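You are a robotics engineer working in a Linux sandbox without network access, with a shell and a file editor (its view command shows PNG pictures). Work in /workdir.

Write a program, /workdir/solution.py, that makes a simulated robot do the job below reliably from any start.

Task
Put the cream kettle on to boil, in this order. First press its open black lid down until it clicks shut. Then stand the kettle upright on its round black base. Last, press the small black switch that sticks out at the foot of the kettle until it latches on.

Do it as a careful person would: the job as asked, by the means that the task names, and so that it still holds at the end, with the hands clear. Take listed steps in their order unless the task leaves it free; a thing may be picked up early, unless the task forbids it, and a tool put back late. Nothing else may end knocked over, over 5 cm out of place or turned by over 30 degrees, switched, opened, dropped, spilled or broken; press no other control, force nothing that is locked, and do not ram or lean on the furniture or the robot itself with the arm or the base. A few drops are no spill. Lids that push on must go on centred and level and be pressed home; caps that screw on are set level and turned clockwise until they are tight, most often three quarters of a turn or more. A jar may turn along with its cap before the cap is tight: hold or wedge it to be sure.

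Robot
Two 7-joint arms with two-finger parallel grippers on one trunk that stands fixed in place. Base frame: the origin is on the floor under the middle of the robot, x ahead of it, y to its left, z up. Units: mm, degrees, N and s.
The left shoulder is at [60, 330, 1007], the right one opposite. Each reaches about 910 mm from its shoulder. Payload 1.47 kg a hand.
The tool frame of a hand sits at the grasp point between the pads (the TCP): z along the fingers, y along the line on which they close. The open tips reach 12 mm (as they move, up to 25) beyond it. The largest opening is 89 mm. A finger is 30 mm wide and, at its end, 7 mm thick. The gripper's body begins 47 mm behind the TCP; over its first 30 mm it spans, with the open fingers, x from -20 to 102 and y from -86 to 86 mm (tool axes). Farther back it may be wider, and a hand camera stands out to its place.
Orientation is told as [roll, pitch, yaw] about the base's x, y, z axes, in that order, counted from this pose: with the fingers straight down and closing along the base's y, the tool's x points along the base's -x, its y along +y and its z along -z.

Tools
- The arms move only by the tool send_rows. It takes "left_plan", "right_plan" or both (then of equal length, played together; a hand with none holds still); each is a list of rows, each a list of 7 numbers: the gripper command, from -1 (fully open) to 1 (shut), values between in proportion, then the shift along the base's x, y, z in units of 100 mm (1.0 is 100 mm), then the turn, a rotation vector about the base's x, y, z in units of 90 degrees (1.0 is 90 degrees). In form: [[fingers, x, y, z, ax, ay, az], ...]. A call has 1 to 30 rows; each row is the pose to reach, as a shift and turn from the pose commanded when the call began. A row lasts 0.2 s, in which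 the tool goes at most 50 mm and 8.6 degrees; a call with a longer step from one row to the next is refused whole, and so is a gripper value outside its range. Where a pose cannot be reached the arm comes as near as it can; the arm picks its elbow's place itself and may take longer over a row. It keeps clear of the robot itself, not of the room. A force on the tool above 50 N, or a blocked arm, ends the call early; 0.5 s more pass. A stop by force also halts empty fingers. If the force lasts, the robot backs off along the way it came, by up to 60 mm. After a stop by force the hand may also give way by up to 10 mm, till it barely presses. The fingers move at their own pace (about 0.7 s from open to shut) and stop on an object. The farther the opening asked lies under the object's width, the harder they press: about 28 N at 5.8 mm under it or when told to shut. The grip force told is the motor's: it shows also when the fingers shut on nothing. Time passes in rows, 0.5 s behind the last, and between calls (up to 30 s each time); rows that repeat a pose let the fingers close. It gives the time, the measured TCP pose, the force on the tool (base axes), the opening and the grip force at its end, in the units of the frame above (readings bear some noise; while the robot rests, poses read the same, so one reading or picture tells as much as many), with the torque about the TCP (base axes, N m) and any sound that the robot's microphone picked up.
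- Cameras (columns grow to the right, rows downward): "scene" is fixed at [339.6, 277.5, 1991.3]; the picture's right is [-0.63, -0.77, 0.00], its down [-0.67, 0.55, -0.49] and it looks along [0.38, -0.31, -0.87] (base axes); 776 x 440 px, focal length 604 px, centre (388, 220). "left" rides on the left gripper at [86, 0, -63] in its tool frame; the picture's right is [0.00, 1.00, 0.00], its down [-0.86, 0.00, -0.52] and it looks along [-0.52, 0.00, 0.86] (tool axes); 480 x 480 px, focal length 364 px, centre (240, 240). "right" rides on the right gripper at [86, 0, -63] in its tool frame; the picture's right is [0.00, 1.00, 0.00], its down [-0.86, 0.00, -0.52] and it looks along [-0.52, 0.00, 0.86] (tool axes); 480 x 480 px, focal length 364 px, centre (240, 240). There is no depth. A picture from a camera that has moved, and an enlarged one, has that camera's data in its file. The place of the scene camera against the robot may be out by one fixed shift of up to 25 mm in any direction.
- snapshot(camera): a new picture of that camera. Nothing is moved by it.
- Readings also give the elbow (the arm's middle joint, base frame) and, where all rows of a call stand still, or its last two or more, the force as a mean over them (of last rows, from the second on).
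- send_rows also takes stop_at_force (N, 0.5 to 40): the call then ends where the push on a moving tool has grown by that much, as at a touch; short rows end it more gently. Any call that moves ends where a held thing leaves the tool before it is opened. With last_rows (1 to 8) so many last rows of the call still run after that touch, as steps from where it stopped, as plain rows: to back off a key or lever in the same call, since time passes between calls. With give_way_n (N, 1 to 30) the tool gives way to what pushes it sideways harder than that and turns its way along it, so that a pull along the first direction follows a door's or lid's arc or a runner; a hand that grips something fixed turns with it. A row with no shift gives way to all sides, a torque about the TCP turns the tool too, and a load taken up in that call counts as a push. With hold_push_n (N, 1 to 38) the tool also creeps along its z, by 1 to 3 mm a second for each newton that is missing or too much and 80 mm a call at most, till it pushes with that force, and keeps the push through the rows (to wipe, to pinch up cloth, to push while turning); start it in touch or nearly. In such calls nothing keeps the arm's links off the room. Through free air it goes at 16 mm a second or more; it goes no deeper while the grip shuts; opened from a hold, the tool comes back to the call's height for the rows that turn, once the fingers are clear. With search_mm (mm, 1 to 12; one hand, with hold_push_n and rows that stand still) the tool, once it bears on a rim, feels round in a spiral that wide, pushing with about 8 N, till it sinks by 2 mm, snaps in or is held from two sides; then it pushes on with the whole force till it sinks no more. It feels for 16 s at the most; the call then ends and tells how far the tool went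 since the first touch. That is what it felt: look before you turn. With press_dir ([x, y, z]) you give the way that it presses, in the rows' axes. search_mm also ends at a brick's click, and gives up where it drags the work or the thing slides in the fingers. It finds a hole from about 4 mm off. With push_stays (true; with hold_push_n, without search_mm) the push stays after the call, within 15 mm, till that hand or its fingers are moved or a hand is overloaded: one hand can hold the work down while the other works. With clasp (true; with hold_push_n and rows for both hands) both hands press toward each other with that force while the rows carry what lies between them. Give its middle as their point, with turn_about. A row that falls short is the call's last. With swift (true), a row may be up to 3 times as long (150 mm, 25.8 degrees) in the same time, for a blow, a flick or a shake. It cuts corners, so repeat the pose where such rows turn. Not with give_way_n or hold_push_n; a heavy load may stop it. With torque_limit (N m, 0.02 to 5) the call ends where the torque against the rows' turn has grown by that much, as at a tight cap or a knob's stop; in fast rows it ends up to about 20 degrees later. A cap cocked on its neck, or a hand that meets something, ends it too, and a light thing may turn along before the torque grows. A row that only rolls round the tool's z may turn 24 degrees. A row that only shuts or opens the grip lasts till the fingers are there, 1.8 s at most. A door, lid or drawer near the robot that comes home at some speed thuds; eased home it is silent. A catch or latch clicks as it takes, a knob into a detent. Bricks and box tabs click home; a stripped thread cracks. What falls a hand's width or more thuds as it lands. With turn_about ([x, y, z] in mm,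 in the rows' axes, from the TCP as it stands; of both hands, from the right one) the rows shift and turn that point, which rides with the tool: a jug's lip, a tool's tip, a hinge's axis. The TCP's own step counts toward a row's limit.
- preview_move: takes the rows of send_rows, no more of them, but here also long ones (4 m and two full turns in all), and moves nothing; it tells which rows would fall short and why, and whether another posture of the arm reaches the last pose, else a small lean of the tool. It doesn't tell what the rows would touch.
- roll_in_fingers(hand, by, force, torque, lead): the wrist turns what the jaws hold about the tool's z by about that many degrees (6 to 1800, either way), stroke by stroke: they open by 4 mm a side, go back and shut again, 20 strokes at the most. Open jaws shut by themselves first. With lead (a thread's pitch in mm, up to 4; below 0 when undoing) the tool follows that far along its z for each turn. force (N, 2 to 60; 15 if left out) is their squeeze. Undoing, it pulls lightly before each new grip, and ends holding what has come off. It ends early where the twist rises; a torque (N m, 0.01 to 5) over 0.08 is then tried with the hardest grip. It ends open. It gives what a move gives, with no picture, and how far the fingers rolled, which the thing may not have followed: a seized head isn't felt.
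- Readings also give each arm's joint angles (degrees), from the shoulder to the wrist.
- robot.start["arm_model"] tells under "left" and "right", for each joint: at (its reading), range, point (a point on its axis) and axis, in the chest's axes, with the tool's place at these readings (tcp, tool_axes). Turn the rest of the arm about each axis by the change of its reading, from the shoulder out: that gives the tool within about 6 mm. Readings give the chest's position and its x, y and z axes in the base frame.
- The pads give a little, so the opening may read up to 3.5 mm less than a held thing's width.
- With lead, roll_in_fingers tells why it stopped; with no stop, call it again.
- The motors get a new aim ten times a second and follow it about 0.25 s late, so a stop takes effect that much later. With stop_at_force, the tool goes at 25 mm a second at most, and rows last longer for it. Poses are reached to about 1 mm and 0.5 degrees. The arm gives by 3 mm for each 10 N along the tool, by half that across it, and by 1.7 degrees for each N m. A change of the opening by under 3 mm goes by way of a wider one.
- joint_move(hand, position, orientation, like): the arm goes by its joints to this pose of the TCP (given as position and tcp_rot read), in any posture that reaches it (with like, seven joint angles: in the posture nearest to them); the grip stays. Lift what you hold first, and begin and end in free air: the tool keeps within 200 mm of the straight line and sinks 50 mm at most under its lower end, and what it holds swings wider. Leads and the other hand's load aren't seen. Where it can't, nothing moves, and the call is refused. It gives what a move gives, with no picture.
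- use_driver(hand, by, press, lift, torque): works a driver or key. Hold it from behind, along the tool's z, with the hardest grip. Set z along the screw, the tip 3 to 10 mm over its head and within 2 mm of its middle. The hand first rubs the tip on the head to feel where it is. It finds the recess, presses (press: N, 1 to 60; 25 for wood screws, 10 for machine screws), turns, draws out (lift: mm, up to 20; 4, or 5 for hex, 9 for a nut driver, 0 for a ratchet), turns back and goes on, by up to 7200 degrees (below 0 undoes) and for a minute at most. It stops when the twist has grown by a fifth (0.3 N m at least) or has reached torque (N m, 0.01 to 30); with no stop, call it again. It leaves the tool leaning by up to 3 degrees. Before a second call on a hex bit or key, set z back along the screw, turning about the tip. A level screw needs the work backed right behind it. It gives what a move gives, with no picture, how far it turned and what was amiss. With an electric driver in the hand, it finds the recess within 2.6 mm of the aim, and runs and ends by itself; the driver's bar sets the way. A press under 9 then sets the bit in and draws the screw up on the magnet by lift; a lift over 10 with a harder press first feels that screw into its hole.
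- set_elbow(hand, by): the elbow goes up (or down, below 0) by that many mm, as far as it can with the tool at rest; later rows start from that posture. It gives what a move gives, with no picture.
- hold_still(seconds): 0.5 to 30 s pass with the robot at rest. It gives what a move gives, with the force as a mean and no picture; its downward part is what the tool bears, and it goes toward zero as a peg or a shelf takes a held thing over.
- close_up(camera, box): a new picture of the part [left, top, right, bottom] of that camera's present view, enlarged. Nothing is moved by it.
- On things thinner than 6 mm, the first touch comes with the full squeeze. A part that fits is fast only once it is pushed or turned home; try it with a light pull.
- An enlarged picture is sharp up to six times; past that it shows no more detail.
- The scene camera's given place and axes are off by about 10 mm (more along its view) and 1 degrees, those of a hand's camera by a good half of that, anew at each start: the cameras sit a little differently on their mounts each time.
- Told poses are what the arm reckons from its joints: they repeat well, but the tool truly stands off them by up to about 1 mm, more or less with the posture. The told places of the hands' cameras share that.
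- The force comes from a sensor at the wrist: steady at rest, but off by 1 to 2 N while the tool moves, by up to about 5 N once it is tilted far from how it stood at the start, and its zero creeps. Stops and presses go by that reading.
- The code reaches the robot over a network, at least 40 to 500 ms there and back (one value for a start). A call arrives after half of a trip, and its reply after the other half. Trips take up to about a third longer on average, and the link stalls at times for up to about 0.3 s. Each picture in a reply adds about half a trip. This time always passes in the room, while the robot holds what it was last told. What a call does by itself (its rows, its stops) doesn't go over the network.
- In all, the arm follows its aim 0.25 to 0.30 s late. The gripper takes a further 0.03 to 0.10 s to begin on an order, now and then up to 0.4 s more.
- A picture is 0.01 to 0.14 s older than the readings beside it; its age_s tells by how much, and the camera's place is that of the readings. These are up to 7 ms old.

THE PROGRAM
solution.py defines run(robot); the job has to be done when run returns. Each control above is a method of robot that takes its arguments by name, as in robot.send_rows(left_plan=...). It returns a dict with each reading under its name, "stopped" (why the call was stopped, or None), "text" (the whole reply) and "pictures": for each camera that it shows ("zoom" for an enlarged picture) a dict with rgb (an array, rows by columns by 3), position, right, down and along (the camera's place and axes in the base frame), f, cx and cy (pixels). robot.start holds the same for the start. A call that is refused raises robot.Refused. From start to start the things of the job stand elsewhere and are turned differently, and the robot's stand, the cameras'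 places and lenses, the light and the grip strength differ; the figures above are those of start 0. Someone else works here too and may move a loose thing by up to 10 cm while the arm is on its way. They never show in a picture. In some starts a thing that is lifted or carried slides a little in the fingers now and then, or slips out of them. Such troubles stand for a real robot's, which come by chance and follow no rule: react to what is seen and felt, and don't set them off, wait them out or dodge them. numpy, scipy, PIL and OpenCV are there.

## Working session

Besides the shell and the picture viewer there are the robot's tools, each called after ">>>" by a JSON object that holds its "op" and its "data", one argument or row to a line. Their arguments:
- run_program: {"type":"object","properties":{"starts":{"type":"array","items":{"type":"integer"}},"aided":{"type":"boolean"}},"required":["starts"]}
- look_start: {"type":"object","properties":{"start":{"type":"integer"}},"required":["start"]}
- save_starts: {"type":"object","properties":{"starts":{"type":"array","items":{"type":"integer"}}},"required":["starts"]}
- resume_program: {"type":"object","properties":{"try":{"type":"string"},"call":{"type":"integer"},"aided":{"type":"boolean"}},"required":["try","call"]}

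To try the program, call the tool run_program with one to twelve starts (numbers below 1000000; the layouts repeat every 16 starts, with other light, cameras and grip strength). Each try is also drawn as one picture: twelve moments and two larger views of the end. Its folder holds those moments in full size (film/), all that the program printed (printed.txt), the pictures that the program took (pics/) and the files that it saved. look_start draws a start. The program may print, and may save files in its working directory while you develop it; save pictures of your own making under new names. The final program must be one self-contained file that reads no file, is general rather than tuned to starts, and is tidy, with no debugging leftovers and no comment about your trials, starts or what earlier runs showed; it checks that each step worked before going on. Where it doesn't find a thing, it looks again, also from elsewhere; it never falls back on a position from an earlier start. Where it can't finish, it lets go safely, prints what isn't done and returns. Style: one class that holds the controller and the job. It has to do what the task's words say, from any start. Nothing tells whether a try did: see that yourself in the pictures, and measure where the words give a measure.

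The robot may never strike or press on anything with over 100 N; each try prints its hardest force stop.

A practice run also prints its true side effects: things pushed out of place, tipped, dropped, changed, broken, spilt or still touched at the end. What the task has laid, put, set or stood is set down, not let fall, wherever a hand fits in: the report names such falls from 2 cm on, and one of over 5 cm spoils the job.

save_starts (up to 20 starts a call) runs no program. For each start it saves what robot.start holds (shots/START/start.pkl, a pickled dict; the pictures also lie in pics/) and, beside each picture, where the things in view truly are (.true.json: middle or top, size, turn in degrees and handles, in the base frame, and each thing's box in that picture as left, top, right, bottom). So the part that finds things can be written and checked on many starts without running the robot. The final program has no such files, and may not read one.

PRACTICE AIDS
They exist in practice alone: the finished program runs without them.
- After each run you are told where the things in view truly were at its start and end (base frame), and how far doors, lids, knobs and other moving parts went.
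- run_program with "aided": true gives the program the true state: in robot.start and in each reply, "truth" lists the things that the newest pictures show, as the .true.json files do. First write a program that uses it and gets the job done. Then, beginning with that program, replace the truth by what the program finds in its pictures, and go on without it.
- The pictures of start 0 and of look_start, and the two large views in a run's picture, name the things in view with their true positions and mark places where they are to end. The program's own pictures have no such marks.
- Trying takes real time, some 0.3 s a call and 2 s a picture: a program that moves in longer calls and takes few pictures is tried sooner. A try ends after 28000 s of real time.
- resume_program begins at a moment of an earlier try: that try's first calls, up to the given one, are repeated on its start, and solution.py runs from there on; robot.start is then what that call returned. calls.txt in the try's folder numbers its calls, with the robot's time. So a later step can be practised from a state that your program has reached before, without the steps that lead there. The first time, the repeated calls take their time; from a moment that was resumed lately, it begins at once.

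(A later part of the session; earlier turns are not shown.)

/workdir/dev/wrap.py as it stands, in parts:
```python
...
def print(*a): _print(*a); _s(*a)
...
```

>>> {"op": "run_program", "data": {
  "starts": [18,20,21,22,23,24],
  "aided": true
}}

```text
start 18: the program ran to its end; ended at 203 s after 117 calls; force stops 0; side effects: none; picture: runs/013_start18/film.png
truly, at the start (base frame, mm): kettle lid middle [687.0, -29.0, 1166.0], turned to 81.8 degrees (shut 0.0, open 82.0); kettle middle [702.0, -13.0, 1008.0], turned -135.0 degrees; kettle base top [967.0, -152.0, 927.0], turned -176.0 degrees; kettle switch middle [616.0, 38.0, 932.0], turned to 0.0 degrees (shut 0.0, open 14.0)
truly, at the end (base frame, mm): kettle lid middle [970.0, -156.0, 1125.0], turned to -0.0 degrees (shut 0.0, open 82.0); kettle middle [961.0, -182.0, 1024.0], turned -109.0 degrees; kettle switch middle [863.0, -174.0, 938.0], turned to 14.0 degrees (shut 0.0, open 14.0); mug middle [600.0, -270.0, 957.0], turned 70.0 degrees; kettle base middle [967.0, -152.0, 921.0], turned -176.0 degrees; top sink unit drawer middle [725.0, -79.0, 778.0], slid to 0.0 (shut 0.0, open 475.0); kettle base cord middle [1069.0, -51.0, 939.0]; kettle plug middle [1088.0, 60.0, 1060.0], turned -90.0 degrees
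truly, parts that move: kettle lid turns from 0 (shut) to 82 (open) degrees: 81.8 at the start, -0 to 81.8 on the way, -0 at the end; kettle switch turns from 0 (shut) to 14 (open) degrees: 0 at the start, 0 to 14 on the way, 14 at the end; top sink unit drawer slides from 0 (shut) to 475 (open) mm: 0 at the start, 0 to 0 on the way, 0 at the end
Setback: the carry was stopped
Done: the lid is shut, the kettle is on its base and switched on.

start 20: the program ran to its end; ended at 211 s after 115 calls; force stops 0; side effects: none; picture: runs/013_start20/film.png
truly, at the start (base frame, mm): kettle lid middle [808.0, 227.0, 1166.0], turned to 81.8 degrees (shut 0.0, open 82.0); kettle middle [788.0, 236.0, 1008.0], turned -26.0 degrees; kettle base top [942.0, -200.0, 927.0], turned -22.0 degrees; kettle switch middle [767.0, 139.0, 932.0], turned to 0.0 degrees (shut 0.0, open 14.0)
truly, at the end (base frame, mm): kettle lid middle [941.0, -204.0, 1125.0], turned to -0.0 degrees (shut 0.0, open 82.0); kettle middle [931.0, -230.0, 1024.0], turned -109.0 degrees; kettle switch middle [833.0, -221.0, 939.0], turned to 14.0 degrees (shut 0.0, open 14.0); mug middle [600.0, -320.0, 957.0], turned 70.0 degrees; kettle base middle [942.0, -200.0, 921.0], turned -22.0 degrees; top sink unit drawer middle [725.0, -129.0, 778.0], slid to 0.0 (shut 0.0, open 475.0); kettle base cord middle [987.0, -8.0, 935.0]; kettle plug middle [1088.0, 10.0, 1060.0], turned -90.0 degrees
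truly, parts that move: kettle lid turns from 0 (shut) to 82 (open) degrees: 81.8 at the start, -0 to 81.8 on the way, -0 at the end; kettle switch turns from 0 (shut) to 14 (open) degrees: 0 at the start, 0 to 14 on the way, 14 at the end; tap spout turns from 0 (shut) to 60 (open) degrees: 0 at the start, 0 to 0 on the way, 0 at the end; tap lever turns from 0 (shut) to 40 (open) degrees: 0 at the start, 0 to 0 on the way, 0 at the end; top sink unit drawer slides from 0 (shut) to 475 (open) mm: 0 at the start, 0 to 0 on the way, 0 at the end; second sink unit drawer slides from 0 (shut) to 475 (open) mm: 0 at the start, 0 to 0 on the way, 0 at the end
Done: the lid is shut, the kettle is on its base and switched on.

start 21: the program ran to its end; ended at 192 s after 130 calls; force stops 0; side effects: none; picture: runs/013_start21/film.png
truly, at the start (base frame, mm): kettle lid middle [608.0, -39.0, 1166.0], turned to 81.8 degrees (shut 0.0, open 82.0); kettle middle [630.0, -41.0, 1008.0], turned 172.0 degrees; kettle base top [967.0, -152.0, 927.0], turned -54.0 degrees; kettle switch middle [619.0, 58.0, 932.0], turned to 0.0 degrees (shut 0.0, open 14.0)
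truly, at the end (base frame, mm): kettle lid middle [968.0, -156.0, 1125.0], turned to -0.0 degrees (shut 0.0, open 82.0); kettle middle [959.0, -183.0, 1024.0], turned -108.0 degrees; kettle switch middle [861.0, -176.0, 939.0], turned to 14.0 degrees (shut 0.0, open 14.0); mug middle [600.0, -270.0, 957.0], turned 70.0 degrees; kettle base middle [967.0, -152.0, 921.0], turned -54.0 degrees; kettle base cord middle [1027.0, 55.0, 935.0]; kettle plug middle [1088.0, 60.0, 1060.0], turned -90.0 degrees
truly, parts that move: kettle lid turns from 0 (shut) to 82 (open) degrees: 81.8 at the start, -0 to 81.8 on the way, -0 at the end; kettle switch turns from 0 (shut) to 14 (open) degrees: 0 at the start, 0 to 14 on the way, 14 at the end; top sink unit drawer slides from 0 (shut) to 475 (open) mm: 0 at the start, 0 to 0 on the way, 0 at the end
Setback: the right arm has no clear way
Done: the lid is shut, the kettle is on its base and switched on.

start 22: the program ran to its end; ended at 267 s after 141 calls; force stops 0; side effects: none; picture: runs/013_start22/film.png
truly, at the start (base frame, mm): kettle lid middle [687.0, 214.0, 1166.0], turned to 81.8 degrees (shut 0.0, open 82.0); kettle middle [708.0, 222.0, 1008.0], turned -160.0 degrees; kettle base top [886.0, -50.0, 927.0], turned 12.0 degrees; kettle switch middle [652.0, 304.0, 932.0], turned to 0.0 degrees (shut 0.0, open 14.0)
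truly, at the end (base frame, mm): kettle lid middle [887.0, -54.0, 1125.0], turned to -0.0 degrees (shut 0.0, open 82.0); kettle middle [883.0, -81.0, 1024.0], turned -98.0 degrees; kettle switch middle [785.0, -92.0, 939.0], turned to 14.0 degrees (shut 0.0, open 14.0); mug middle [606.0, -312.0, 957.0], turned 44.0 degrees; kettle base middle [886.0, -50.0, 921.0], turned 12.0 degrees; kettle base cord middle [931.0, 54.0, 958.0]; kettle plug middle [1088.0, 60.0, 1060.0], turned -90.0 degrees
truly, parts that move: kettle lid turns from 0 (shut) to 82 (open) degrees: 81.8 at the start, -0 to 81.8 on the way, -0 at the end; kettle switch turns from 0 (shut) to 14 (open) degrees: 0 at the start, 0 to 14 on the way, 14 at the end; top sink unit drawer slides from 0 (shut) to 475 (open) mm: 0 at the start, 0 to 0 on the way, 0 at the end; tap spout turns from 0 (shut) to 60 (open) degrees: 0 at the start, 0 to 0 on the way, 0 at the end
Setback: the right arm has no clear way
Done: the lid is shut, the kettle is on its base and switched on.

start 23: the program ran to its end; ended at 870 s after 313 calls; force stops 0; side effects: kettle tipped; mug tipped; spilled 468 ml or g; mug was pushed out of place; kettle was dropped, not set down; something was spilt; picture: runs/013_start23/film.png
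truly, at the start (base frame, mm): kettle lid middle [747.0, 88.0, 1166.0], turned to 81.8 degrees (shut 0.0, open 82.0); kettle middle [765.0, 101.0, 1008.0], turned -144.0 degrees; kettle base top [978.0, -132.0, 927.0], turned 84.0 degrees; kettle switch middle [688.0, 165.0, 932.0], turned to 0.0 degrees (shut 0.0, open 14.0)
truly, at the end (base frame, mm): kettle lid middle [983.0, -281.0, 965.0], turned to 31.5 degrees (shut 0.0, open 82.0); kettle middle [853.0, -256.0, 967.0], turned -111.0 degrees; kettle base top [1010.0, -145.0, 927.0], turned 118.0 degrees; kettle switch middle [766.0, -295.0, 1048.0], turned to -0.0 degrees (shut 0.0, open 14.0)
truly, parts that move: kettle lid turns from 0 (shut) to 82 (open) degrees: 81.8 at the start, -0 to 81.8 on the way, 31.5 at the end; kettle switch turns from 0 (shut) to 14 (open) degrees: 0 at the start, 0 to 0 on the way, -0 at the end; top sink unit drawer slides from 0 (shut) to 475 (open) mm: 0 at the start, 0 to 0 on the way, 0 at the end; second sink unit drawer slides from 0 (shut) to 475 (open) mm: 0 at the start, 0 to 0 on the way, 0 at the end
Setback: the kettle or its base is lost from sight
Setback while recovering: the kettle or its base is lost from sight
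Setback: the kettle or its base is not to be seen
Setback: the kettle or its base is not to be seen
Setback: the kettle or its base is not to be seen
Setback: the kettle or its base is not to be seen
Setback: the kettle or its base is not to be seen
Setback: the kettle or its base is not to be seen
Setback: the kettle or its base is not to be seen
Setback: the kettle or its base is not to be seen
Setback: the kettle or its base is not to be seen
Setback: the kettle or its base is not to be seen
Setback: the kettle or its base is not to be seen
Setback: the kettle or its base is not to be seen
Setback: the kettle or its base is not to be seen
Setback: the kettle or its base is not to be seen
Not done: finding the kettle and its base

start 24: the program ran to its end; ended at 162 s after 103 calls; force stops 0; side effects: none; picture: runs/013_start24/film.png
truly, at the start (base frame, mm): kettle lid middle [661.0, 74.0, 1166.0], turned to 81.8 degrees (shut 0.0, open 82.0); kettle middle [649.0, 92.0, 1008.0], turned -59.0 degrees; kettle base top [908.0, -225.0, 927.0], turned -55.0 degrees; kettle switch middle [579.0, 22.0, 932.0], turned to 0.0 degrees (shut 0.0, open 14.0)
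truly, at the end (base frame, mm): kettle lid middle [909.0, -227.0, 1125.0], turned to -0.0 degrees (shut 0.0, open 82.0); kettle middle [905.0, -255.0, 1024.0], turned -98.0 degrees; kettle switch middle [807.0, -265.0, 939.0], turned to 14.0 degrees (shut 0.0, open 14.0); mug middle [650.0, -270.0, 957.0], turned 70.0 degrees; kettle base middle [908.0, -225.0, 921.0], turned -55.0 degrees
truly, parts that move: kettle lid turns from 0 (shut) to 82 (open) degrees: 81.8 at the start, -0 to 81.8 on the way, -0 at the end; kettle switch turns from 0 (shut) to 14 (open) degrees: 0 at the start, 0 to 14 on the way, 14 at the end; top sink unit drawer slides from 0 (shut) to 475 (open) mm: 0 at the start, 0 to 0 on the way, 0 at the end; second sink unit drawer slides from 0 (shut) to 475 (open) mm: 0 at the start, 0 to 0 on the way, 0 at the end
Done: the lid is shut, the kettle is on its base and switched on.
```

```bash
cd /workdir/runs && head -48 013_start23/log.txt | cut -c1-250; echo; grep -v "^jm" 013_start22/log.txt | sed 's/ ag .* err/ err/' | cut -c1-190
```

```text
jm 2 l off 26 elbow 74 from [35. -29. -9. 96. 12. 95. -113.] want [26. -39. -14. 113. 26. 69. -85.] got [0. -36. -1. 111. 41. 77. -96.] []
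jm 3 l off 84 elbow 271 from [0. -36. -1. 111. 41. 77. -96.] want [17. -48. -19. 129. 40. 42. -58.] got [-67. -48. 19. 125. 87. 92. -79.] []
jm 5 r off 172 elbow 172 from [30. -20. 3. 88. 13. 90. -104.] want [17. -34. 2. 111. 27. 60. -73.] got [-70. -10. 67. 66. -135. -81. 99.] []
jm 6 r off 159 elbow 139 from [-70. -10. 67. 66. -135. -81. 99.] want [6. -48. 1. 134. 40. 30. -42.] got [-29. -27. 6. 106. -119. -56. 118.] []
SURVEY 0 K [790. 118. 909.9 -0. -0. -143.9] [82.4 2.9] off 315.5 ag 0.96 0.98 0.92 0.90 0.86 fits 4 err [-0.1 -1.5 -0.2 0. 0.2 0.] true 81.8 0.0 dB [0.5 -2.9] mug [594. -288. 70.]
cams ['left', 'right', 'scene'] mug [594. -288.] base [978.5 -134.9]
PLAN the lid left [4. 22. 76.] [-90. -65. 72. 88. 68. 39. -3.]
14 set_width l t 34.0 [457. 309. 1319.] F [-0.2, 0.0, -0.5] w 0.0 17.9
jm 15 l off 32 elbow 138 from [-67. -48. 19. 125. 87. 92. -79.] want [-79. -56. 46. 106. 77. 65. -41.] got [-47. -35. 42. 110. 45. 40. -28.] []
LOOK 1 K [790.8 119.6 910.3 -0. 0. -143.7] [82.5 -0.2] off 315.4 ag 0.94 0.95 0.82 0.94 0.90 fits 1 err [0.7 0.1 0.1 -0. 0.2 0.2] true 81.8 0.0 dB [1.3 -1.3] mug [594. -288. 70.]
20 shut_lid l t 47.0 [785. 127. 1170.] F [-0.4, -0.1, 0.3] w 0.0 18.2 ['heard: click']
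21 shut_lid l t 49.0 [786. 127. 1159.] F [-0.2, 0.0, 1.0] w 0.0 17.1 ['stopped in row 6 (left hand): the force on the tool changed by as much as w']
22 withdraw l t 51.2 [786. 128. 1248.] F [-0.6, 0.2, 0.0] w 0.0 18.5
LOOK 2 K [791. 119.3 910.2 -0. 0. -143.9] [-0.6 0.4] off 315.0 ag 0.96 0.95 0.81 0.93 0.92 fits 1 err [0.9 -0.2 0. 0. 0.2 -0.] true -0.0 0.0 dB [1.1 -1.3] mug [594. -288. 70.]
PLAN the handle right [-68 17 -16] [79. 47. -39. 71. -50. 69. 145.]
29 set_width l t 60.2 [584. 372. 1289.] F [-0.4, 0.0, -0.5] w 88.8 0.0
LOOK 3 K [790.4 120.9 910.2 0. 0. -143.8] [0. 0.9] off 314.9 ag 0.93 0.95 0.58 0.89 0.91 fits 2 err [0.3 1.4 0.1 0.1 0.2 0.1] true -0.0 0.0 dB [1.1 0.9] mug [594. -288. 70.]
38 pick_up r t 75.2 [655. 69. 1035.] F [0.9, -0.1, 0.7] w 88.8 0.1
LOOK 4 K [790.2 120.6 910.1 -0. 0. -143.7] [0.2 2.4] off 314.9 ag 0.93 0.91 0.75 0.93 0.94 fits 1 err [0.1 1. -0.1 0. 0.2 0.2] true -0.0 0.0 dB [1.1 0.6] mug [594. -288. 70.]
42 set_width r t 78.3 [655. 69. 1035.] F [0.8, -0.4, 0.4] w 79.9 0.1
43 pick_up r t 81.3 [700. 41. 1018.] F [0.8, -0.3, 0.8] w 79.9 0.0
LOOK 5 K [790.4 120.2 910. -0. 0. -143.6] [-0.3 3.9] off 314.7 ag 0.83 0.77 0.75 0.88 0.92 fits 1 err [0.3 0.6 -0.2 0. 0.2 0.2] true -0.0 0.0 dB [1.3 0.4] mug [594. -288. 70.]
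47 pick_up r t 83.5 [700. 41. 1018.] F [1.0, -0.4, 1.0] w 79.9 0.0
48 set_width r t 84.9 [700. 40. 1017.] F [1.2, -0.4, 0.6] w 67.9 0.0
49 pick_up r t 86.1 [700. 40. 1028.] F [1.7, 0.2, -2.0] w 67.7 0.0
50 set_width r t 87.5 [700. 40. 1030.] F [1.7, 0.6, 2.0] w 59.5 10.2
51 pick_up r t 90.8 [700. 41. 1065.] F [1.0, -0.4, -13.2] w 59.3 9.2
LOOK 6 K [774.5 136. 945.1 2.6 2.4 -136.4] [-0.6 1.7] off 337.0 ag 0.91 0.89 0.80 0.93 0.87 fits 1 err [0.1 -0.6 -0.2 -0.4 0.3 -0.5] true -0.0 0.0 dB [1.5 0.6] mug [594. -288. 70.]
55 glide r t 94.0 [696. 45. 1067.] F [0.9, -0.7, -13.0] w 59.3 10.0
56 glide r t 97.7 [789. -69. 1068.] F [0.7, -0.4, -13.2] w 59.3 9.5
LOOK 7 K [841.8 39.4 946.4 1.6 2.2 -123.8] [-0. 1.1] off 219.3 ag 0.93 0.90 0.78 0.93 0.90 fits 1 err [0.5 0.3 -0. -0.2 -0. -0.4] true -0.0 0.0 dB [1.3 0.6] mug [594. -288. 70.]
60 glide r t 100.2 [784. -66. 1069.] F [0.7, -0.6, -13.4] w 59.3 9.6
61 glide r t 104.6 [941. -245. 1055.] F [-0.6, -0.2, -11.6] w 59.3 9.9
LOOK 8 K [841.8 39.4 946.4 1.6 2.2 -123.8] [-0. 1.1] off 219.3 ag 0.89 0.78 0.80 0.93 0.18 fits 6 err [-97.8 158.5 11.5 -0.2 -3.9 -22.9] true -0.0 -0.0 dB [-30.7 15.6] mug [594. -288. 70.]
Setback: the kettle or its base is lost from sight
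65 put_down r t 114.6 [939. -245. 1055.] F [-0.5, -2.3, -7.0] w 59.5 9.7 ['stopped in row 10 (right hand): the force on the tool changed by as much as']
66 set_width r t 116.4 [939. -245. 1054.] F [-0.5, -1.1, -3.5] w 67.2 0.2
LOOK 9 K [980.9 -130.3 934.4 0.6 -1.2 -114.2] [-0. 1.1] off 2.0 ag 0.87 0.65 0.84 0.93 0.30 fits 6 err [39.2 -9.8 1.3 0.3 -2.4 -17.7] true -0.0 0.0 dB [-30.7 15.6] mug [594. -288. 70.]
70 set_width r t 124.7 [940. -245. 1054.] F [-0.4, -1.2, -6.1] w 78.5 0.1
Setback while recovering: the kettle or its base is lost from sight
72 set_width r t 128.2 [940. -245. 1053.] F [-1.0, -2.3, -4.5] w 87.6 0.0
jm 86 l off 0 elbow 1 from [-17. -11. -11. 83. 51. 87. -66.] want [-6. -15. -4. 95. 53. 61. -62.] got [-5. -15. -4. 95. 52. 61. -61.] ['heard: thud']
SURVEY 10 K [980.9 -130.3 934.4 0.6 -1.2 -114.2] [-0. 1.1] off 2.0 ag 0.10 0.11 0.04 0.09 0.74 fits 21 err [210.6 68.9 -54.7 -29.4 -91.2 -32.4] true 31.5 -0.0 dB [-30.7 13.6] mug [594. -288. 70.]
Setback: the kettle or its base is not to be seen
92 withdraw r t 183.9 [376. -221. 1413.] F [-0.2, -1.8, 0.3] w 88.8 0.1
SURVEY 11 K [980.9 -130.3 934.4 0.6 -1.2 -114.2] [-0. 1.1] off 2.0 ag 0.16 0.23 0.03 0.27 0.76 fits 21 err [210.6 68.9 -54.7 -29.4 -91.2 -32.4] true 31.5 -0.0 dB [-30.7 13.6] mug [594. -288. 70.]
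Setback: the kettle or its base is not to be seen
SURVEY 12 K [980.9 -130.3 934.4 0.6 -1.2 -114.2] [-0. 1.1] off 2.0 ag 0.16 0.24 0.04 0.18 0.76 fits 24 err [210.6 68.9 -54.7 -29.4 -91.2 -32.4] true 31.5 -0.0 dB [-30.7 13.6] mug [594. -288. 70.]

SURVEY 0 K [736.3 233.9 909.9 0. -0. -159.3] [82.8 0.6] off 320.9 err [-1.2 1.2 -0.5 0.1 0.3 0.6] true 81.8 0.0 dB [1.3 0.7] mug [600. -288. 80.]
cams ['left', 'right', 'scene'] mug [600. -288.] base [887.3 -49.3]
PLAN the lid left [-8. 22. 76.] [-90. 39. 123. 115. -86. 38. 61.]
15 set_width l t 46.6 [457. 310. 1319.] F [0.1, -0.6, 0.0] w 0.0 20.2
LOOK 1 K [738.5 233.3 910.4 -0. 0. -159.5] [83.3 -2.2] off 320.4 err [1. 0.6 0.1 0.1 0.3 0.4] true 81.8 0.0 dB [2.4 0.1] mug [600. -288. 80.]
27 shut_lid l t 76.2 [736. 240. 1170.] F [-0.1, -1.1, 0.2] w 0.0 19.7 ['heard: click']
28 shut_lid l t 78.5 [735. 240. 1159.] F [-0.2, 0.0, 0.6] w 0.0 21.8 ['stopped in row 6 (left hand): the force on the tool changed by as much as w']
29 withdraw l t 81.0 [735. 240. 1249.] F [-0.2, -0.2, -0.3] w 0.0 20.3
LOOK 2 K [738.8 233.4 910. 0. -0. -159.9] [-0.2 -0.6] off 320.2 err [1.3 0.7 -0.3 0.1 0.3 -0.1] true -0.0 0.0 dB [2.3 0.2] mug [600. -288. 80.]
PLAN the kettle's side right [739. 233. 910. 0. -0. -90.] [107. 78. -93. 80. 40. 40. -46.]
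36 set_width l t 93.2 [514. 472. 1289.] F [-0.2, -0.5, -0.3] w 88.9 0.1
37 set_width r t 95.3 [619. -72. 1289.] F [-0.8, -0.4, 1.2] w 0.0 19.9
LOOK 3 K [737.1 233.1 909.8 0. -0. -159.9] [-0.7 2.7] off 320.0 err [-0.4 0.4 -0.5 0.1 0.3 -0.] true -0.0 0.0 dB [1.1 0.5] mug [600. -288. 80.]
49 shove r t 119.3 [620. 233. 1019.] F [-0.5, -0.2, 0.1] w 0.0 18.9
LOOK 4 K [737.3 232.7 909.5 0. -0. -159.9] [-0.2 2.5] off 319.5 err [-0.2 -0. -0.9 0.1 0.3 -0.1] true -0.0 0.0 dB [1.1 0.5] mug [600. -288. 80.]
53 shove r t 130.4 [714. 117. 1020.] F [-2.4, -1.0, 2.1] w 0.0 19.4
54 shove r t 132.0 [699. 123. 1019.] F [-0.6, -0.4, 0.9] w 0.0 19.2
55 withdraw r t 134.5 [670. 47. 1058.] F [-0.6, -0.4, 1.2] w 0.0 19.4
LOOK 5 K [769.2 205.5 910.3 0. 0. -107.8] [-2. 1.8] off 282.0 err [0.7 -0.4 0.2 -0.2 -0.1 0.3] true -0.0 0.0 dB [2. -0.3] mug [600. -288. 80.]
PLAN the handle right [-75 17 5] [103. 84. -92. 97. 61. 20. 66.]
60 set_width r t 142.1 [670. 46. 1058.] F [-0.9, -0.5, 1.0] w 88.9 0.0
Setback: the right arm has no clear way
LOOK 6 K [769.1 205.5 910.2 0. 0. -107.8] [-0.4 1.8] off 281.7 err [0.6 -0.3 0. -0.2 -0.1 0.3] true -0.0 0.0 dB [1.6 -0.1] mug [600. -288. 80.]
PLAN the handle right [-75 17 5] [-77. -86. 87. 97. 63. 21. 65.]
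LOOK 7 K [770.1 205.6 909.9 0. 0. -108.] [-0.5 0.4] off 281.9 err [1.6 -0.3 -0.3 -0.2 -0.1 0.1] true -0.0 0.0 dB [2.7 -0.2] mug [600. -288. 80.]
72 pick_up r t 161.4 [690. 90. 1034.] F [-0.1, -0.1, 0.6] w 88.9 0.0
LOOK 8 K [769.7 205.5 910. -0. 0. -108.] [-0.4 1.3] off 281.8 err [1.2 -0.3 -0.1 -0.2 -0.1 0.1] true -0.0 0.0 dB [2.2 -0.1] mug [600. -288. 80.]
76 set_width r t 165.6 [690. 90. 1034.] F [-0.1, -0.2, 0.3] w 79.4 0.0
77 pick_up r t 168.9 [742. 87. 1018.] F [-0.5, -0.2, 0.2] w 79.4 0.1
LOOK 9 K [769.8 205.1 909.8 -0. 0. -108.] [-0.4 1.3] off 281.1 err [1.4 -0.7 -0.3 -0.2 -0.1 0.1] true -0.0 0.0 dB [2.1 0.1] mug [600. -288. 80.]
81 pick_up r t 173.0 [744. 86. 1017.] F [-0.1, -0.4, 0.0] w 79.4 0.0
82 set_width r t 174.7 [744. 86. 1017.] F [-0.2, -0.1, 0.1] w 67.6 0.0
83 pick_up r t 176.2 [743. 86. 1029.] F [0.0, 0.3, -0.7] w 67.6 0.1
84 set_width r t 178.4 [743. 86. 1030.] F [-0.4, -1.3, 0.2] w 58.1 12.6
85 pick_up r t 182.3 [743. 87. 1066.] F [0.0, 0.1, -14.0] w 58.9 14.9
LOOK 10 K [766. 207.6 947. 1.2 0.9 -107.3] [0.1 1.7] off 285.1 err [1.1 -0.3 -0.3 -0.2 -0.1 0.3] true -0.0 0.0 dB [2.1 -0.] mug [600. -288. 80.]
89 glide r t 186.7 [742. 89. 1068.] F [-0.3, -0.3, -13.6] w 58.9 15.2
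90 glide r t 189.8 [781. 12. 1066.] F [0.1, -0.1, -13.8] w 58.9 15.5
LOOK 11 K [797.8 132.8 946. 0.3 0.9 -103.9] [-0.2 1.9] off 204.2 err [0.7 0.2 -0.2 -0.1 0. 0.4] true -0.0 0.0 dB [2.1 -0.3] mug [600. -288. 80.]
94 glide r t 194.0 [780. 12. 1068.] F [-0.2, -0.3, -13.7] w 58.9 15.6
95 glide r t 199.3 [882. -172. 1067.] F [-0.4, -0.2, -13.4] w 58.9 14.5
LOOK 12 K [885.7 -50.9 944.1 -0.2 0.5 -97.3] [-0.1 1.8] off 2.2 err [1.4 -0.3 0. -0.2 -0. 0.3] true -0.0 0.0 dB [1.8 -0.5] mug [600. -288. 80.]
99 glide r t 204.2 [885. -172. 1060.] F [-0.2, -0.5, -13.5] w 55.9 3.0
LOOK 13 K [879.2 -49. 936.9 0.6 2.6 -97.1] [-0.3 1.7] off 8.5 err [1.5 0.4 0.6 0.1 -0.4 0.6] true -0.0 0.0 dB [1.5 -0.9] mug [600. -288. 80.]
103 glide r t 208.6 [879. -170. 1070.] F [-0.2, -0.4, -13.3] w 55.9 3.2
104 glide r t 210.0 [888. -172. 1070.] F [-0.5, -0.7, -13.5] w 55.9 3.6
LOOK 14 K [885.5 -51.3 945.1 -0.1 0.2 -96.6] [-0. 2.] off 2.2 err [1.3 -0.5 0.1 -0.3 -0. 0.3] true -0.0 0.0 dB [1.7 -0.9] mug [600. -288. 80.]
108 glide r t 214.2 [889. -172. 1064.] F [-0.4, -0.2, -13.2] w 55.9 3.7
LOOK 15 K [887.2 -51.3 938.5 -0.1 0.2 -96.5] [0. 1.7] off 0.4 err [1.1 -0.2 0.1 -0.2 -0.2 0.4] true -0.0 0.0 dB [1.5 -1.] mug [600. -288. 80.]
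112 put_down r t 220.1 [890. -172. 1050.] F [0.2, 0.0, -5.9] w 56.6 5.8 ['the right forearm leant on something, up to 13 N', 'stopped in row 12 (right hand): the force on the tool changed by
113 set_width r t 222.2 [890. -173. 1048.] F [0.0, -0.3, -7.1] w 66.9 0.0
LOOK 16 K [887.9 -50.9 926.2 -0.2 0.1 -97.4] [-0.1 1.9] off 0.3 err [0.9 -0.4 0.1 -0.1 -0.1 0.7] true -0.0 0.0 dB [1.6 -1.1] mug [600. -288. 80.]
117 put_down r t 226.6 [887. -171. 1037.] F [-0.1, -0.1, 0.4] w 67.6 0.1
118 set_width r t 228.3 [887. -171. 1038.] F [-0.5, 0.1, 0.1] w 79.4 0.0 ['the right forearm leant on something, up to 7 N']
119 withdraw r t 231.8 [799. -180. 1048.] F [-0.2, -0.4, 0.4] w 79.4 0.0 ['the right forearm leant on something, up to 8 N']
LOOK 17 K [887.9 -50.4 926.5 0. -0.1 -97.7] [-0.2 1.4] off 0.5 err [0.8 -0.5 0.2 -0.2 0.1 0.1] true -0.0 0.0 dB [1.9 -0.9] mug [600. -288. 80.]
PLAN the switch right [22. 42.] [-105. -34. 111. 100. 73. 31. -53.]
125 set_width r t 240.4 [798. -180. 1048.] F [-0.4, -0.7, -0.1] w 0.0 22.9
LOOK 18 K [887.7 -50.6 926.3 -0.2 -0. -97.9] [-0.4 2.] off 0.5 err [0.6 -0.7 0. -0.4 0.1 -0.1] true -0.0 0.0 dB [1.2 -0.6] mug [600. -288. 80.]
132 switch_on r t 253.7 [776. -97. 995.] F [-0.6, -0.3, 0.6] w 0.0 23.0
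LOOK 19 K [887.5 -51. 926.1 -0.3 -0.1 -97.8] [0.1 1.5] off 0.5 err [0.4 -1.1 -0.2 -0.5 0.1 0.] true -0.0 0.0 dB [1.2 -0.7] mug [600. -288. 80.]
136 switch_on r t 260.6 [774. -97. 968.] F [-3.5, -0.5, 10.6] w 0.0 22.3 ['heard: click']
137 switch_on r t 262.1 [774. -97. 984.] F [-0.3, 0.0, 0.4] w 0.0 23.1
138 withdraw r t 265.2 [699. -128. 1083.] F [0.1, 0.2, 0.0] w 0.0 22.4
LOOK 20 K [888. -50.6 926.2 -0.2 -0.1 -97.9] [-0.2 14.7] off 0.7 err [1.1 -0.5 0.1 -0.4 -0.3 0.1] true -0.0 14.0 dB [1.3 -0.6] mug [600. -288. 80.]
Done: the lid is shut, the kettle is on its base and switched on.
```

View /workdir/runs/013_start23/film.png

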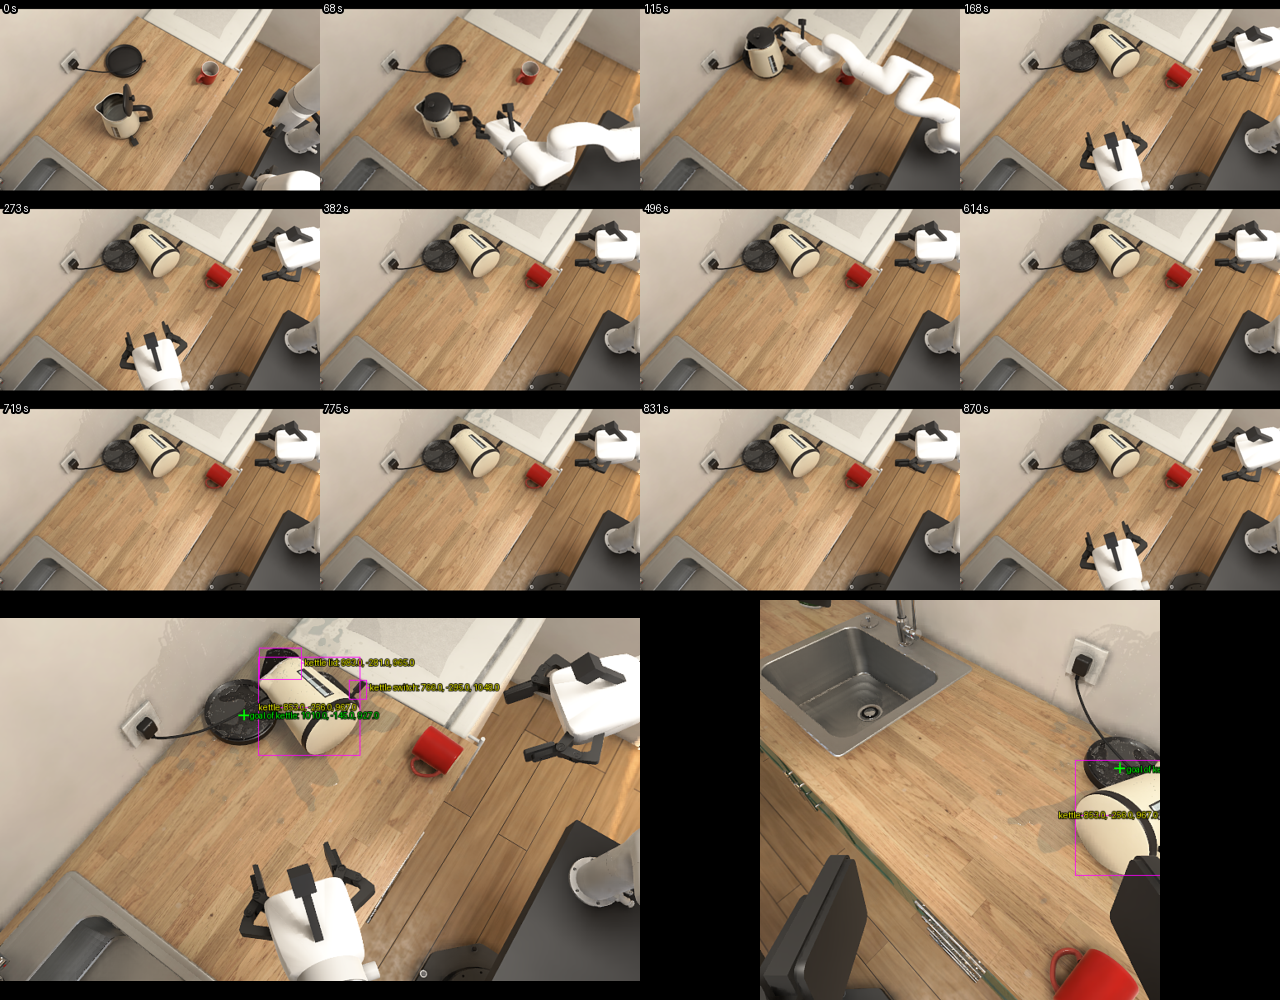

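```bash
cd /workdir/runs && ls 013_start22/film 013_start23/film; for s in 18 21 20; do echo == $s; grep -v "^jm" 013_start$s/log.txt | sed 's/ ag .* err/ err/; s/ mug.*//' | awk '/PLAN the handle/{p=1} /PLAN the switch/{p=0} p' | grep -v "set_width l" | cut -c1-170 | tail -n +11; done
```

```text
013_start22/film:
00_0s.png
01_37s.png
02_60s.png
03_76s.png
04_93s.png
05_113s.png
06_136s.png
07_163s.png
08_191s.png
09_211s.png
10_247s.png
11_267s.png

013_start23/film:
00_0s.png
01_68s.png
02_115s.png
03_168s.png
04_273s.png
05_382s.png
06_496s.png
07_614s.png
08_719s.png
09_775s.png
10_831s.png
11_870s.png
== 18
49 pick_up r t 100.6 [647. -85. 1029.] F [0.3, 0.7, -0.4] w 68.0 0.1
50 set_width r t 102.9 [646. -86. 1029.] F [0.3, -0.4, 0.4] w 59.1 14.4
51 pick_up r t 106.7 [647. -85. 1066.] F [0.3, 0.0, -13.8] w 59.1 13.7
LOOK 6 K [715.6 16.9 946.4 2.1 1.3 -131.3] [-0.3 1.8] off 303.0 err [0.3 -0.8 -0.7 -0.2 0.2 -0.3] true -0.0 0.0 dB [0.2 0.1]
55 glide r t 111.4 [644. -81. 1067.] F [0.5, 0.2, -13.9] w 59.1 14.4
56 glide r t 114.1 [737. -144. 1067.] F [0.3, 0.4, -13.3] w 59.1 14.0
LOOK 7 K [790.3 -34.6 945.6 0.9 1.8 -123.1] [-0.1 1.8] off 212.7 err [-0.1 -0.7 -0.7 -0.1 0.6 -0.5] true -0.0 0.0 dB [0.5 -0.3]
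60 glide r t 118.4 [733. -141. 1068.] F [0.3, 0.0, -13.8] w 59.7 15.1
61 glide r t 124.0 [928. -267. 1068.] F [0.0, 0.2, -14.2] w 59.7 14.8
LOOK 8 K [958.1 -149.2 945.4 0.4 1.2 -111.] [0. 0.9] off 10.2 err [0.2 -1.5 -0.8 -0.3 0.1 -0.2] true -0.0 0.0 dB [0.7 -0.7]
65 glide r t 128.3 [925. -266. 1068.] F [0.1, 0.2, -14.1] w 59.7 14.7
66 glide r t 129.8 [936. -271. 1069.] F [0.3, 0.2, -13.8] w 59.7 14.7
LOOK 9 K [965.1 -150.7 947.4 0.6 0.5 -109.5] [-0.1 1.1] off 3.3 err [0.5 -0.9 -0.2 -0.1 -0. -0.] true -0.0 -0.0 dB [0.7 -0.7]
70 glide r t 134.9 [937. -271. 1057.] F [0.2, 0.0, -13.8] w 59.7 14.7
LOOK 10 K [965.5 -153.5 934.9 -0.2 0.7 -109.1] [-0. 0.5] off 2.3 err [0.7 -1.5 -0.9 -0.3 0.1 -0.3] true -0.0 0.0 dB [0.7 -0.9]
74 glide r t 139.1 [939. -272. 1063.] F [0.6, -0.5, -13.8] w 59.7 14.8
LOOK 11 K [963.7 -151.7 938.8 0.4 0.4 -107.] [-0. 1.2] off 4.2 err [0.5 -1.9 -0.3 -0.5 -0.1 -0.2] true -0.0 0.0 dB [0.7 -0.9]
78 glide r t 143.1 [942. -272. 1058.] F [0.2, 0.3, -14.0] w 59.7 14.8
LOOK 12 K [966.6 -152.6 930.5 -0.2 0.3 -107.2] [-0.2 0.6] off 2.1 err [0.6 -1.6 3.7 -0.4 -0.4 -0.2] true -0.0 0.0 dB [1.4 -1.7]
82 glide r t 147.4 [944. -272. 1050.] F [0.5, 0.6, -13.9] w 59.7 14.8
LOOK 13 K [969.6 -155.7 926.3 -0.6 0.7 -108.] [-0. 0.9] off 2.8 err [0.2 -2.4 -0.4 -0.4 0. -0.3] true -0.0 0.0 dB [0.9 -1.5]
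86 glide r t 151.9 [941. -271. 1048.] F [-0.2, -0.5, -10.5] w 59.7 14.8 ['stopped in row 3 (right hand): the arm was blocked; the commanded pose is n']
Setback: the carry was stopped
87 put_down r t 153.6 [941. -271. 1048.] F [0.2, -0.7, -7.0] w 59.7 14.3 ['stopped in row 4 (right hand): the force on the tool changed by as much as ']
88 set_width r t 156.9 [941. -272. 1041.] F [0.3, -0.1, 0.1] w 68.0 0.1
LOOK 14 K [970.8 -154.3 925.2 -0.1 0.2 -109.1] [-0.1 0.6] off 3.3 err [0.3 -2. -1.1 -0.3 0.2 -0.1] true -0.0 0.0 dB [0.7 -1.2]
92 put_down r t 161.2 [940. -274. 1034.] F [0.3, -0.1, 0.2] w 68.0 0.1
93 set_width r t 163.0 [940. -273. 1034.] F [0.4, -0.2, 0.1] w 79.9 0.1
94 withdraw r t 165.6 [855. -248. 1052.] F [0.5, 0.0, 0.0] w 79.9 0.0
LOOK 15 K [971.8 -153.5 926. 0.1 -0.1 -108.9] [-0.1 0.8] off 3.4 err [1.3 -1.1 -0.2 -0.2 -0.2 0.1] true -0.0 0.0 dB [1.4 -1.3]
== 21
LOOK 9 K [672.5 -81.5 909.7 -0. 0. -134.4] [-0.1 2.] off 303.1 err [-1.1 -1.5 -0.3 -0.1 -0. 0.2] true -0.0 0.0 dB [-0.1 -1.8]
70 pick_up r t 116.9 [596. -176. 1017.] F [-0.8, -0.5, 0.4] w 80.5 0.0
71 set_width r t 118.4 [596. -176. 1017.] F [-0.7, -0.4, 0.3] w 68.3 0.1
72 pick_up r t 119.6 [596. -175. 1028.] F [0.3, 0.7, -2.6] w 68.3 0.1
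73 set_width r t 121.0 [596. -176. 1030.] F [-0.3, -0.3, 0.9] w 60.1 12.2
74 pick_up r t 124.5 [595. -176. 1065.] F [-0.8, -0.3, -13.5] w 59.7 12.4
LOOK 10 K [660.3 -72.9 946.3 2.1 1.8 -129.6] [-0. 1.8] off 317.4 err [-0.1 -2.2 -0.2 -0.4 -0. -0.3] true -0.0 0.0 dB [0.2 -1.7]
78 glide r t 127.3 [592. -172. 1068.] F [-0.8, -0.3, -13.5] w 60.1 12.5
79 glide r t 130.7 [714. -207. 1066.] F [-0.7, -0.4, -13.6] w 60.1 12.6
LOOK 11 K [762.9 -95.5 946.3 1.3 1.5 -120.7] [-0.2 0.9] off 212.3 err [-0.5 -2.2 0.2 -0.4 0.1 -0.1] true -0.0 0.0 dB [0.1 -1.8]
83 glide r t 133.4 [710. -204. 1066.] F [-0.6, -0.7, -13.6] w 60.1 12.7
84 glide r t 137.9 [932. -271. 1065.] F [-0.5, 0.5, -13.6] w 60.1 12.4
LOOK 12 K [961. -153.7 944.4 0.2 0.7 -110.1] [-0.1 1.1] off 5.9 err [-0.4 -2.2 0.1 -0.4 -0.2 -0.2] true -0.0 0.0 dB [-0.1 -1.6]
88 glide r t 141.3 [937. -268. 1058.] F [-0.7, -0.3, -13.7] w 60.1 12.8
LOOK 13 K [964.3 -150.7 936.9 0.1 0.8 -109.1] [-0. 1.] off 4.4 err [0.1 -1.9 0.6 -0.4 -0.2 -0.3] true -0.0 0.0 dB [0.2 -1.9]
92 glide r t 143.7 [938. -272. 1063.] F [-0.7, -0.4, -13.3] w 60.1 12.6
LOOK 14 K [964.6 -153.2 942.5 0.1 0.3 -108.3] [-0.2 1.3] off 2.8 err [0.2 -1.5 1.8 -0.3 -0.5 0.] true -0.0 0.0 dB [0.3 -2.]
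96 glide r t 147.2 [940. -274. 1054.] F [-0.8, -0.7, -13.1] w 60.1 12.8
LOOK 15 K [965.5 -154. 933.1 0.1 0.6 -108.1] [-0.2 1.5] off 1.8 err [-0.7 -2.2 0.8 -0.4 -0.2 0.] true -0.0 0.0 dB [0.4 -2.2]
100 put_down r t 151.5 [938. -273. 1047.] F [-1.2, -1.7, -6.0] w 60.1 12.9 ['stopped in row 11 (right hand): the force on the tool changed by as much as']
101 set_width r t 154.4 [938. -273. 1040.] F [-0.8, -0.5, 0.5] w 68.3 0.1
LOOK 16 K [968.5 -156.1 926.5 -0.4 0.1 -108.5] [-0.1 1.7] off 1.9 err [-0. -2.7 0.6 -0.4 -0.1 -0.3] true -0.0 0.0 dB [0.6 -2.4]
105 put_down r t 156.8 [938. -276. 1036.] F [-0.8, -0.3, 0.6] w 68.6 0.0
106 set_width r t 158.3 [938. -275. 1036.] F [-0.8, -0.4, 0.6] w 80.9 0.1
107 withdraw r t 160.5 [854. -250. 1052.] F [-0.9, -0.5, 0.8] w 80.5 0.1
LOOK 17 K [969. -154.8 926.4 -0.1 -0.2 -108.1] [0. 1.2] off 1.6 err [0.5 -1.4 0.5 -0.1 -0.3 0.1] true -0.0 0.0 dB [0.6 -2.]
== 20
67 set_width r t 130.0 [774. 98. 1030.] F [0.6, -0.2, 0.2] w 59.1 14.1
68 pick_up r t 133.8 [773. 99. 1066.] F [-0.1, -0.1, -13.8] w 59.1 14.6
LOOK 9 K [650.1 126.6 948.8 -0.2 2.4 -18.6] [0. -0.7] off 439.6 err [0.7 -1. -0.7 0.2 -0.1 0.3] true -0.0 0.0 dB [1. -1.2]
72 glide r t 137.9 [768. 99. 1070.] F [-0.3, 0.2, -13.7] w 59.1 14.1
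73 glide r t 143.8 [872. -157. 1068.] F [-0.1, -0.2, -13.5] w 59.7 15.3
LOOK 10 K [815.2 -52.7 945.1 -1. 1.4 -69.1] [-0.8 0.4] off 196.1 err [-0.2 -1.5 0. 0.2 0.5 -0.7] true -0.0 0.0 dB [0.5 -1.9]
77 glide r t 147.9 [869. -158. 1068.] F [-0.3, 0.6, -13.4] w 59.1 15.0
78 glide r t 153.3 [921. -318. 1068.] F [-0.2, -0.2, -13.6] w 57.2 10.6
LOOK 11 K [947.1 -203.2 944.5 -0.6 -0.8 -108.8] [-0.6 1.7] off 5.2 err [-0. -1.9 0.1 -0.2 -0. -0.2] true -0.0 0.0 dB [0.2 -1.6]
82 glide r t 159.1 [919. -320. 1060.] F [-0.1, -0.3, -13.3] w 57.2 10.8
LOOK 12 K [942.5 -201.9 939.2 0.2 -0.2 -108.7] [-0.7 1.6] off 0.5 err [-0. -1.8 -0.3 0. 0.3 -0.6] true -0.0 0.0 dB [0. -1.8]
86 put_down r t 164.8 [917. -320. 1048.] F [0.9, -2.1, -5.3] w 57.2 10.9 ['stopped in row 11 (right hand): the force on the tool changed by as much as']
87 set_width r t 167.0 [918. -319. 1046.] F [-0.1, 0.3, -7.0] w 67.2 0.0
LOOK 13 K [940.7 -202.6 926.5 -0.1 0.2 -109.6] [-0.6 1.8] off 1.2 err [-0.3 -1.7 0.5 0.1 0.1 -0.2] true -0.0 0.0 dB [-0.3 -2.1]
91 put_down r t 171.1 [915. -319. 1035.] F [0.0, -0.3, 0.3] w 68.3 0.0
92 set_width r t 172.9 [915. -319. 1034.] F [0.1, -0.3, 0.2] w 80.5 0.1
93 withdraw r t 176.4 [829. -312. 1054.] F [0.0, -0.2, 0.4] w 80.5 0.0
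LOOK 14 K [941.2 -202.7 926.5 0. -0. -109.7] [-0.6 1.8] off 1.2 err [0.3 -2.1 0.3 -0.2 -0.1 -0.5] true -0.0 0.0 dB [0.2 -2.1]
```

```bash
cd /workdir && cat > solution.py <<'E'
import numpy as np
def run(robot):
    def show(tag,r):
        ex=[l[:110] for l in r['text'].split('\n') if not l.startswith(('left_', 'right_', 'chest', 'time', 'left joints', 'right joints', 'stops so')) and l.strip()]
        print(tag,r['time'],r['right_position'],r['right_tcp_rot'],r['right_ft_force'],r['right_joint angles'],r['right_elbow'],ex)
    r=robot.start; show('s',r); print([k for k in r if k not in ('text',)][:40])
    g=1-2*55/88.8
    def mv(d,tz=0,n=8):
        s=(1-np.cos(np.linspace(0,np.pi,n+1)[1:]))/2
        show(str(d),robot.send_rows(right_plan=[[g,*(k*np.array(d)/100),0,0,k*tz/90] for k in s]))
    mv((0,0,20))
    for i in range(3): mv((40,-48,0),3)
    for i in range(4): mv((10,-9,0),1,4)
    show('hold',robot.hold_still(seconds=3))
    mv((0,0,5),0,3); mv((0,0,5),0,3); mv((0,0,-5),0,3); mv((0,0,-5),0,3)
    show('hold',robot.hold_still(seconds=3))
E
```

```text
(no output)
```

>>> {"op": "resume_program", "data": {
  "try": "013_start23",
  "call": 60
}}

```text
start 23: the program ran to its end; ended at 128 s after 14 calls; force stops 0; side effects: kettle is still touched; picture: runs/014_start23/film.png
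truly, at the start (base frame, mm): kettle lid middle [747.0, 88.0, 1166.0], turned to 81.8 degrees (shut 0.0, open 82.0); kettle middle [765.0, 101.0, 1008.0], turned -144.0 degrees; kettle base top [978.0, -132.0, 927.0], turned 84.0 degrees; kettle switch middle [688.0, 165.0, 932.0], turned to 0.0 degrees (shut 0.0, open 14.0)
truly, at the end (base frame, mm): kettle lid middle [980.0, -136.0, 1130.0], turned to -0.0 degrees (shut 0.0, open 82.0); kettle middle [965.0, -160.0, 1029.0], turned -110.0 degrees; kettle switch middle [862.0, -148.0, 959.0], turned to 0.0 degrees (shut 0.0, open 14.0); kettle base middle [979.0, -133.0, 921.0], turned 85.0 degrees; kettle base cord middle [981.0, -62.0, 952.0]; kettle plug middle [1088.0, 60.0, 1060.0], turned -90.0 degrees; mug middle [600.0, -270.0, 957.0], turned 70.0 degrees; top sink unit drawer middle [725.0, -79.0, 778.0], slid to 0.0 (shut 0.0, open 475.0)
truly, parts that move: kettle lid turns from 0 (shut) to 82 (open) degrees: 81.8 at the start, -0 to 81.8 on the way, -0 at the end; kettle switch turns from 0 (shut) to 14 (open) degrees: 0 at the start, 0 to 0 on the way, 0 at the end; top sink unit drawer slides from 0 (shut) to 475 (open) mm: 0 at the start, 0 to 0 on the way, 0 at the end; second sink unit drawer slides from 0 (shut) to 475 (open) mm: 0 at the start, 0 to 0 on the way, 0 at the end
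s', 'left_elbow', 'right_position', 'right_tcp_rot', 'right_ft_force', 'right_wrist_torque', 'right_width', 'right_finger_force', 'right_joint angles', 'right_elbow', "right joints allow a turn about the tool's z of", 'chest position', 'chest axes', 'pictures', 'arm_model']
(0, 0, 20) 102.4 [784.6, -66.3, 1088.5] [-72.7, 48.7, 77.5] [1.1, -0.8, -13.5] [60.1, 44.6, -46.4, 75.5, -61.1, 37.8, 143.0] [207.9, -147.9, 1190.1] []
(40, -48, 0) 104.6 [823.9, -113.9, 1088.6] [-72.7, 48.8, 80.6] [0.6, -0.7, -13.3] [52.6, 45.9, -47.1, 73.8, -62.8, 27.8, 142.7] [232.9, -166.8, 1184.9] []
(40, -48, 0) 106.8 [864.4, -162.7, 1087.9] [-72.4, 48.6, 83.5] [0.4, -0.4, -13.4] [42.8, 48.9, -45.8, 68.2, -61.9, 18.9, 140.1] [264.9, -191.0, 1172.0] []
(40, -48, 0) 109.8 [903.8, -210.3, 1088.4] [-72.5, 48.4, 86.4] [0.9, -0.7, -13.3] [30.8, 53.5, -41.5, 58.8, -58.0, 12.0, 133.7] [300.0, -226.9, 1150.0] []
(10, -9, 0) 111.2 [914.0, -219.6, 1088.3] [-72.8, 48.3, 87.4] [0.7, -0.7, -13.2] [27.4, 55.2, -39.7, 55.4, -56.5, 10.4, 131.3] [308.8, -238.1, 1141.0] []
(10, -9, 0) 112.6 [924.3, -227.9, 1088.6] [-72.5, 48.3, 88.4] [0.5, -0.3, -13.4] [23.5, 57.0, -36.3, 51.2, -54.1, 10.2, 126.7] [319.0, -250.7, 1130.9] []
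(10, -9, 0) 114.0 [934.4, -237.5, 1084.8] [-72.2, 48.5, 89.6] [0.8, -1.0, -13.2] [19.6, 59.5, -32.8, 46.5, -51.6, 10.0, 122.0] [327.9, -265.2, 1118.0] []
(10, -9, 0) 115.9 [945.8, -246.7, 1054.2] [-69.7, 47.7, 92.5] [0.7, -0.9, -9.3] [15.6, 64.2, -28.9, 41.3, -48.4, 9.5, 117.2] [340.0, -278.0, 1092.9] ['stopped in row 4 (right hand): the arm was blocked; the commanded pose is now the measured one']
hold 119.5 [945.8, -247.4, 1053.0] [-69.7, 47.5, 92.5] [0.7, 0.3, -10.1] [15.5, 64.3, -28.9, 41.3, -48.3, 9.3, 117.3] [339.9, -279.0, 1093.1] []
(0, 0, 5) 120.9 [946.1, -247.3, 1053.4] [-69.2, 47.5, 92.8] [-0.5, -0.4, -11.7] [15.2, 64.3, -28.0, 41.0, -47.8, 9.8, 116.0] [341.1, -279.1, 1092.1] []
(0, 0, 5) 122.1 [946.6, -247.9, 1055.0] [-68.6, 47.9, 93.3] [0.7, -0.6, -11.5] [14.8, 64.2, -26.9, 40.5, -47.2, 10.5, 114.1] [341.0, -279.9, 1092.0] []
(0, 0, -5) 123.3 [946.6, -247.6, 1055.0] [-69.0, 47.9, 93.0] [0.6, -1.0, -11.5] [15.0, 64.3, -27.6, 40.6, -47.5, 10.2, 115.0] [341.0, -279.9, 1092.0] []
(0, 0, -5) 124.5 [946.1, -247.5, 1053.3] [-69.3, 47.6, 92.7] [0.3, -1.9, -9.7] [15.4, 64.3, -28.4, 41.2, -47.8, 9.8, 116.3] [339.9, -279.0, 1093.0] []
hold 128.1 [946.1, -247.4, 1053.3] [-69.2, 47.6, 92.8] [0.2, -2.6, -9.7] [15.4, 64.2, -28.4, 41.2, -47.8, 9.7, 116.3] [339.9, -279.0, 1093.0] []
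```

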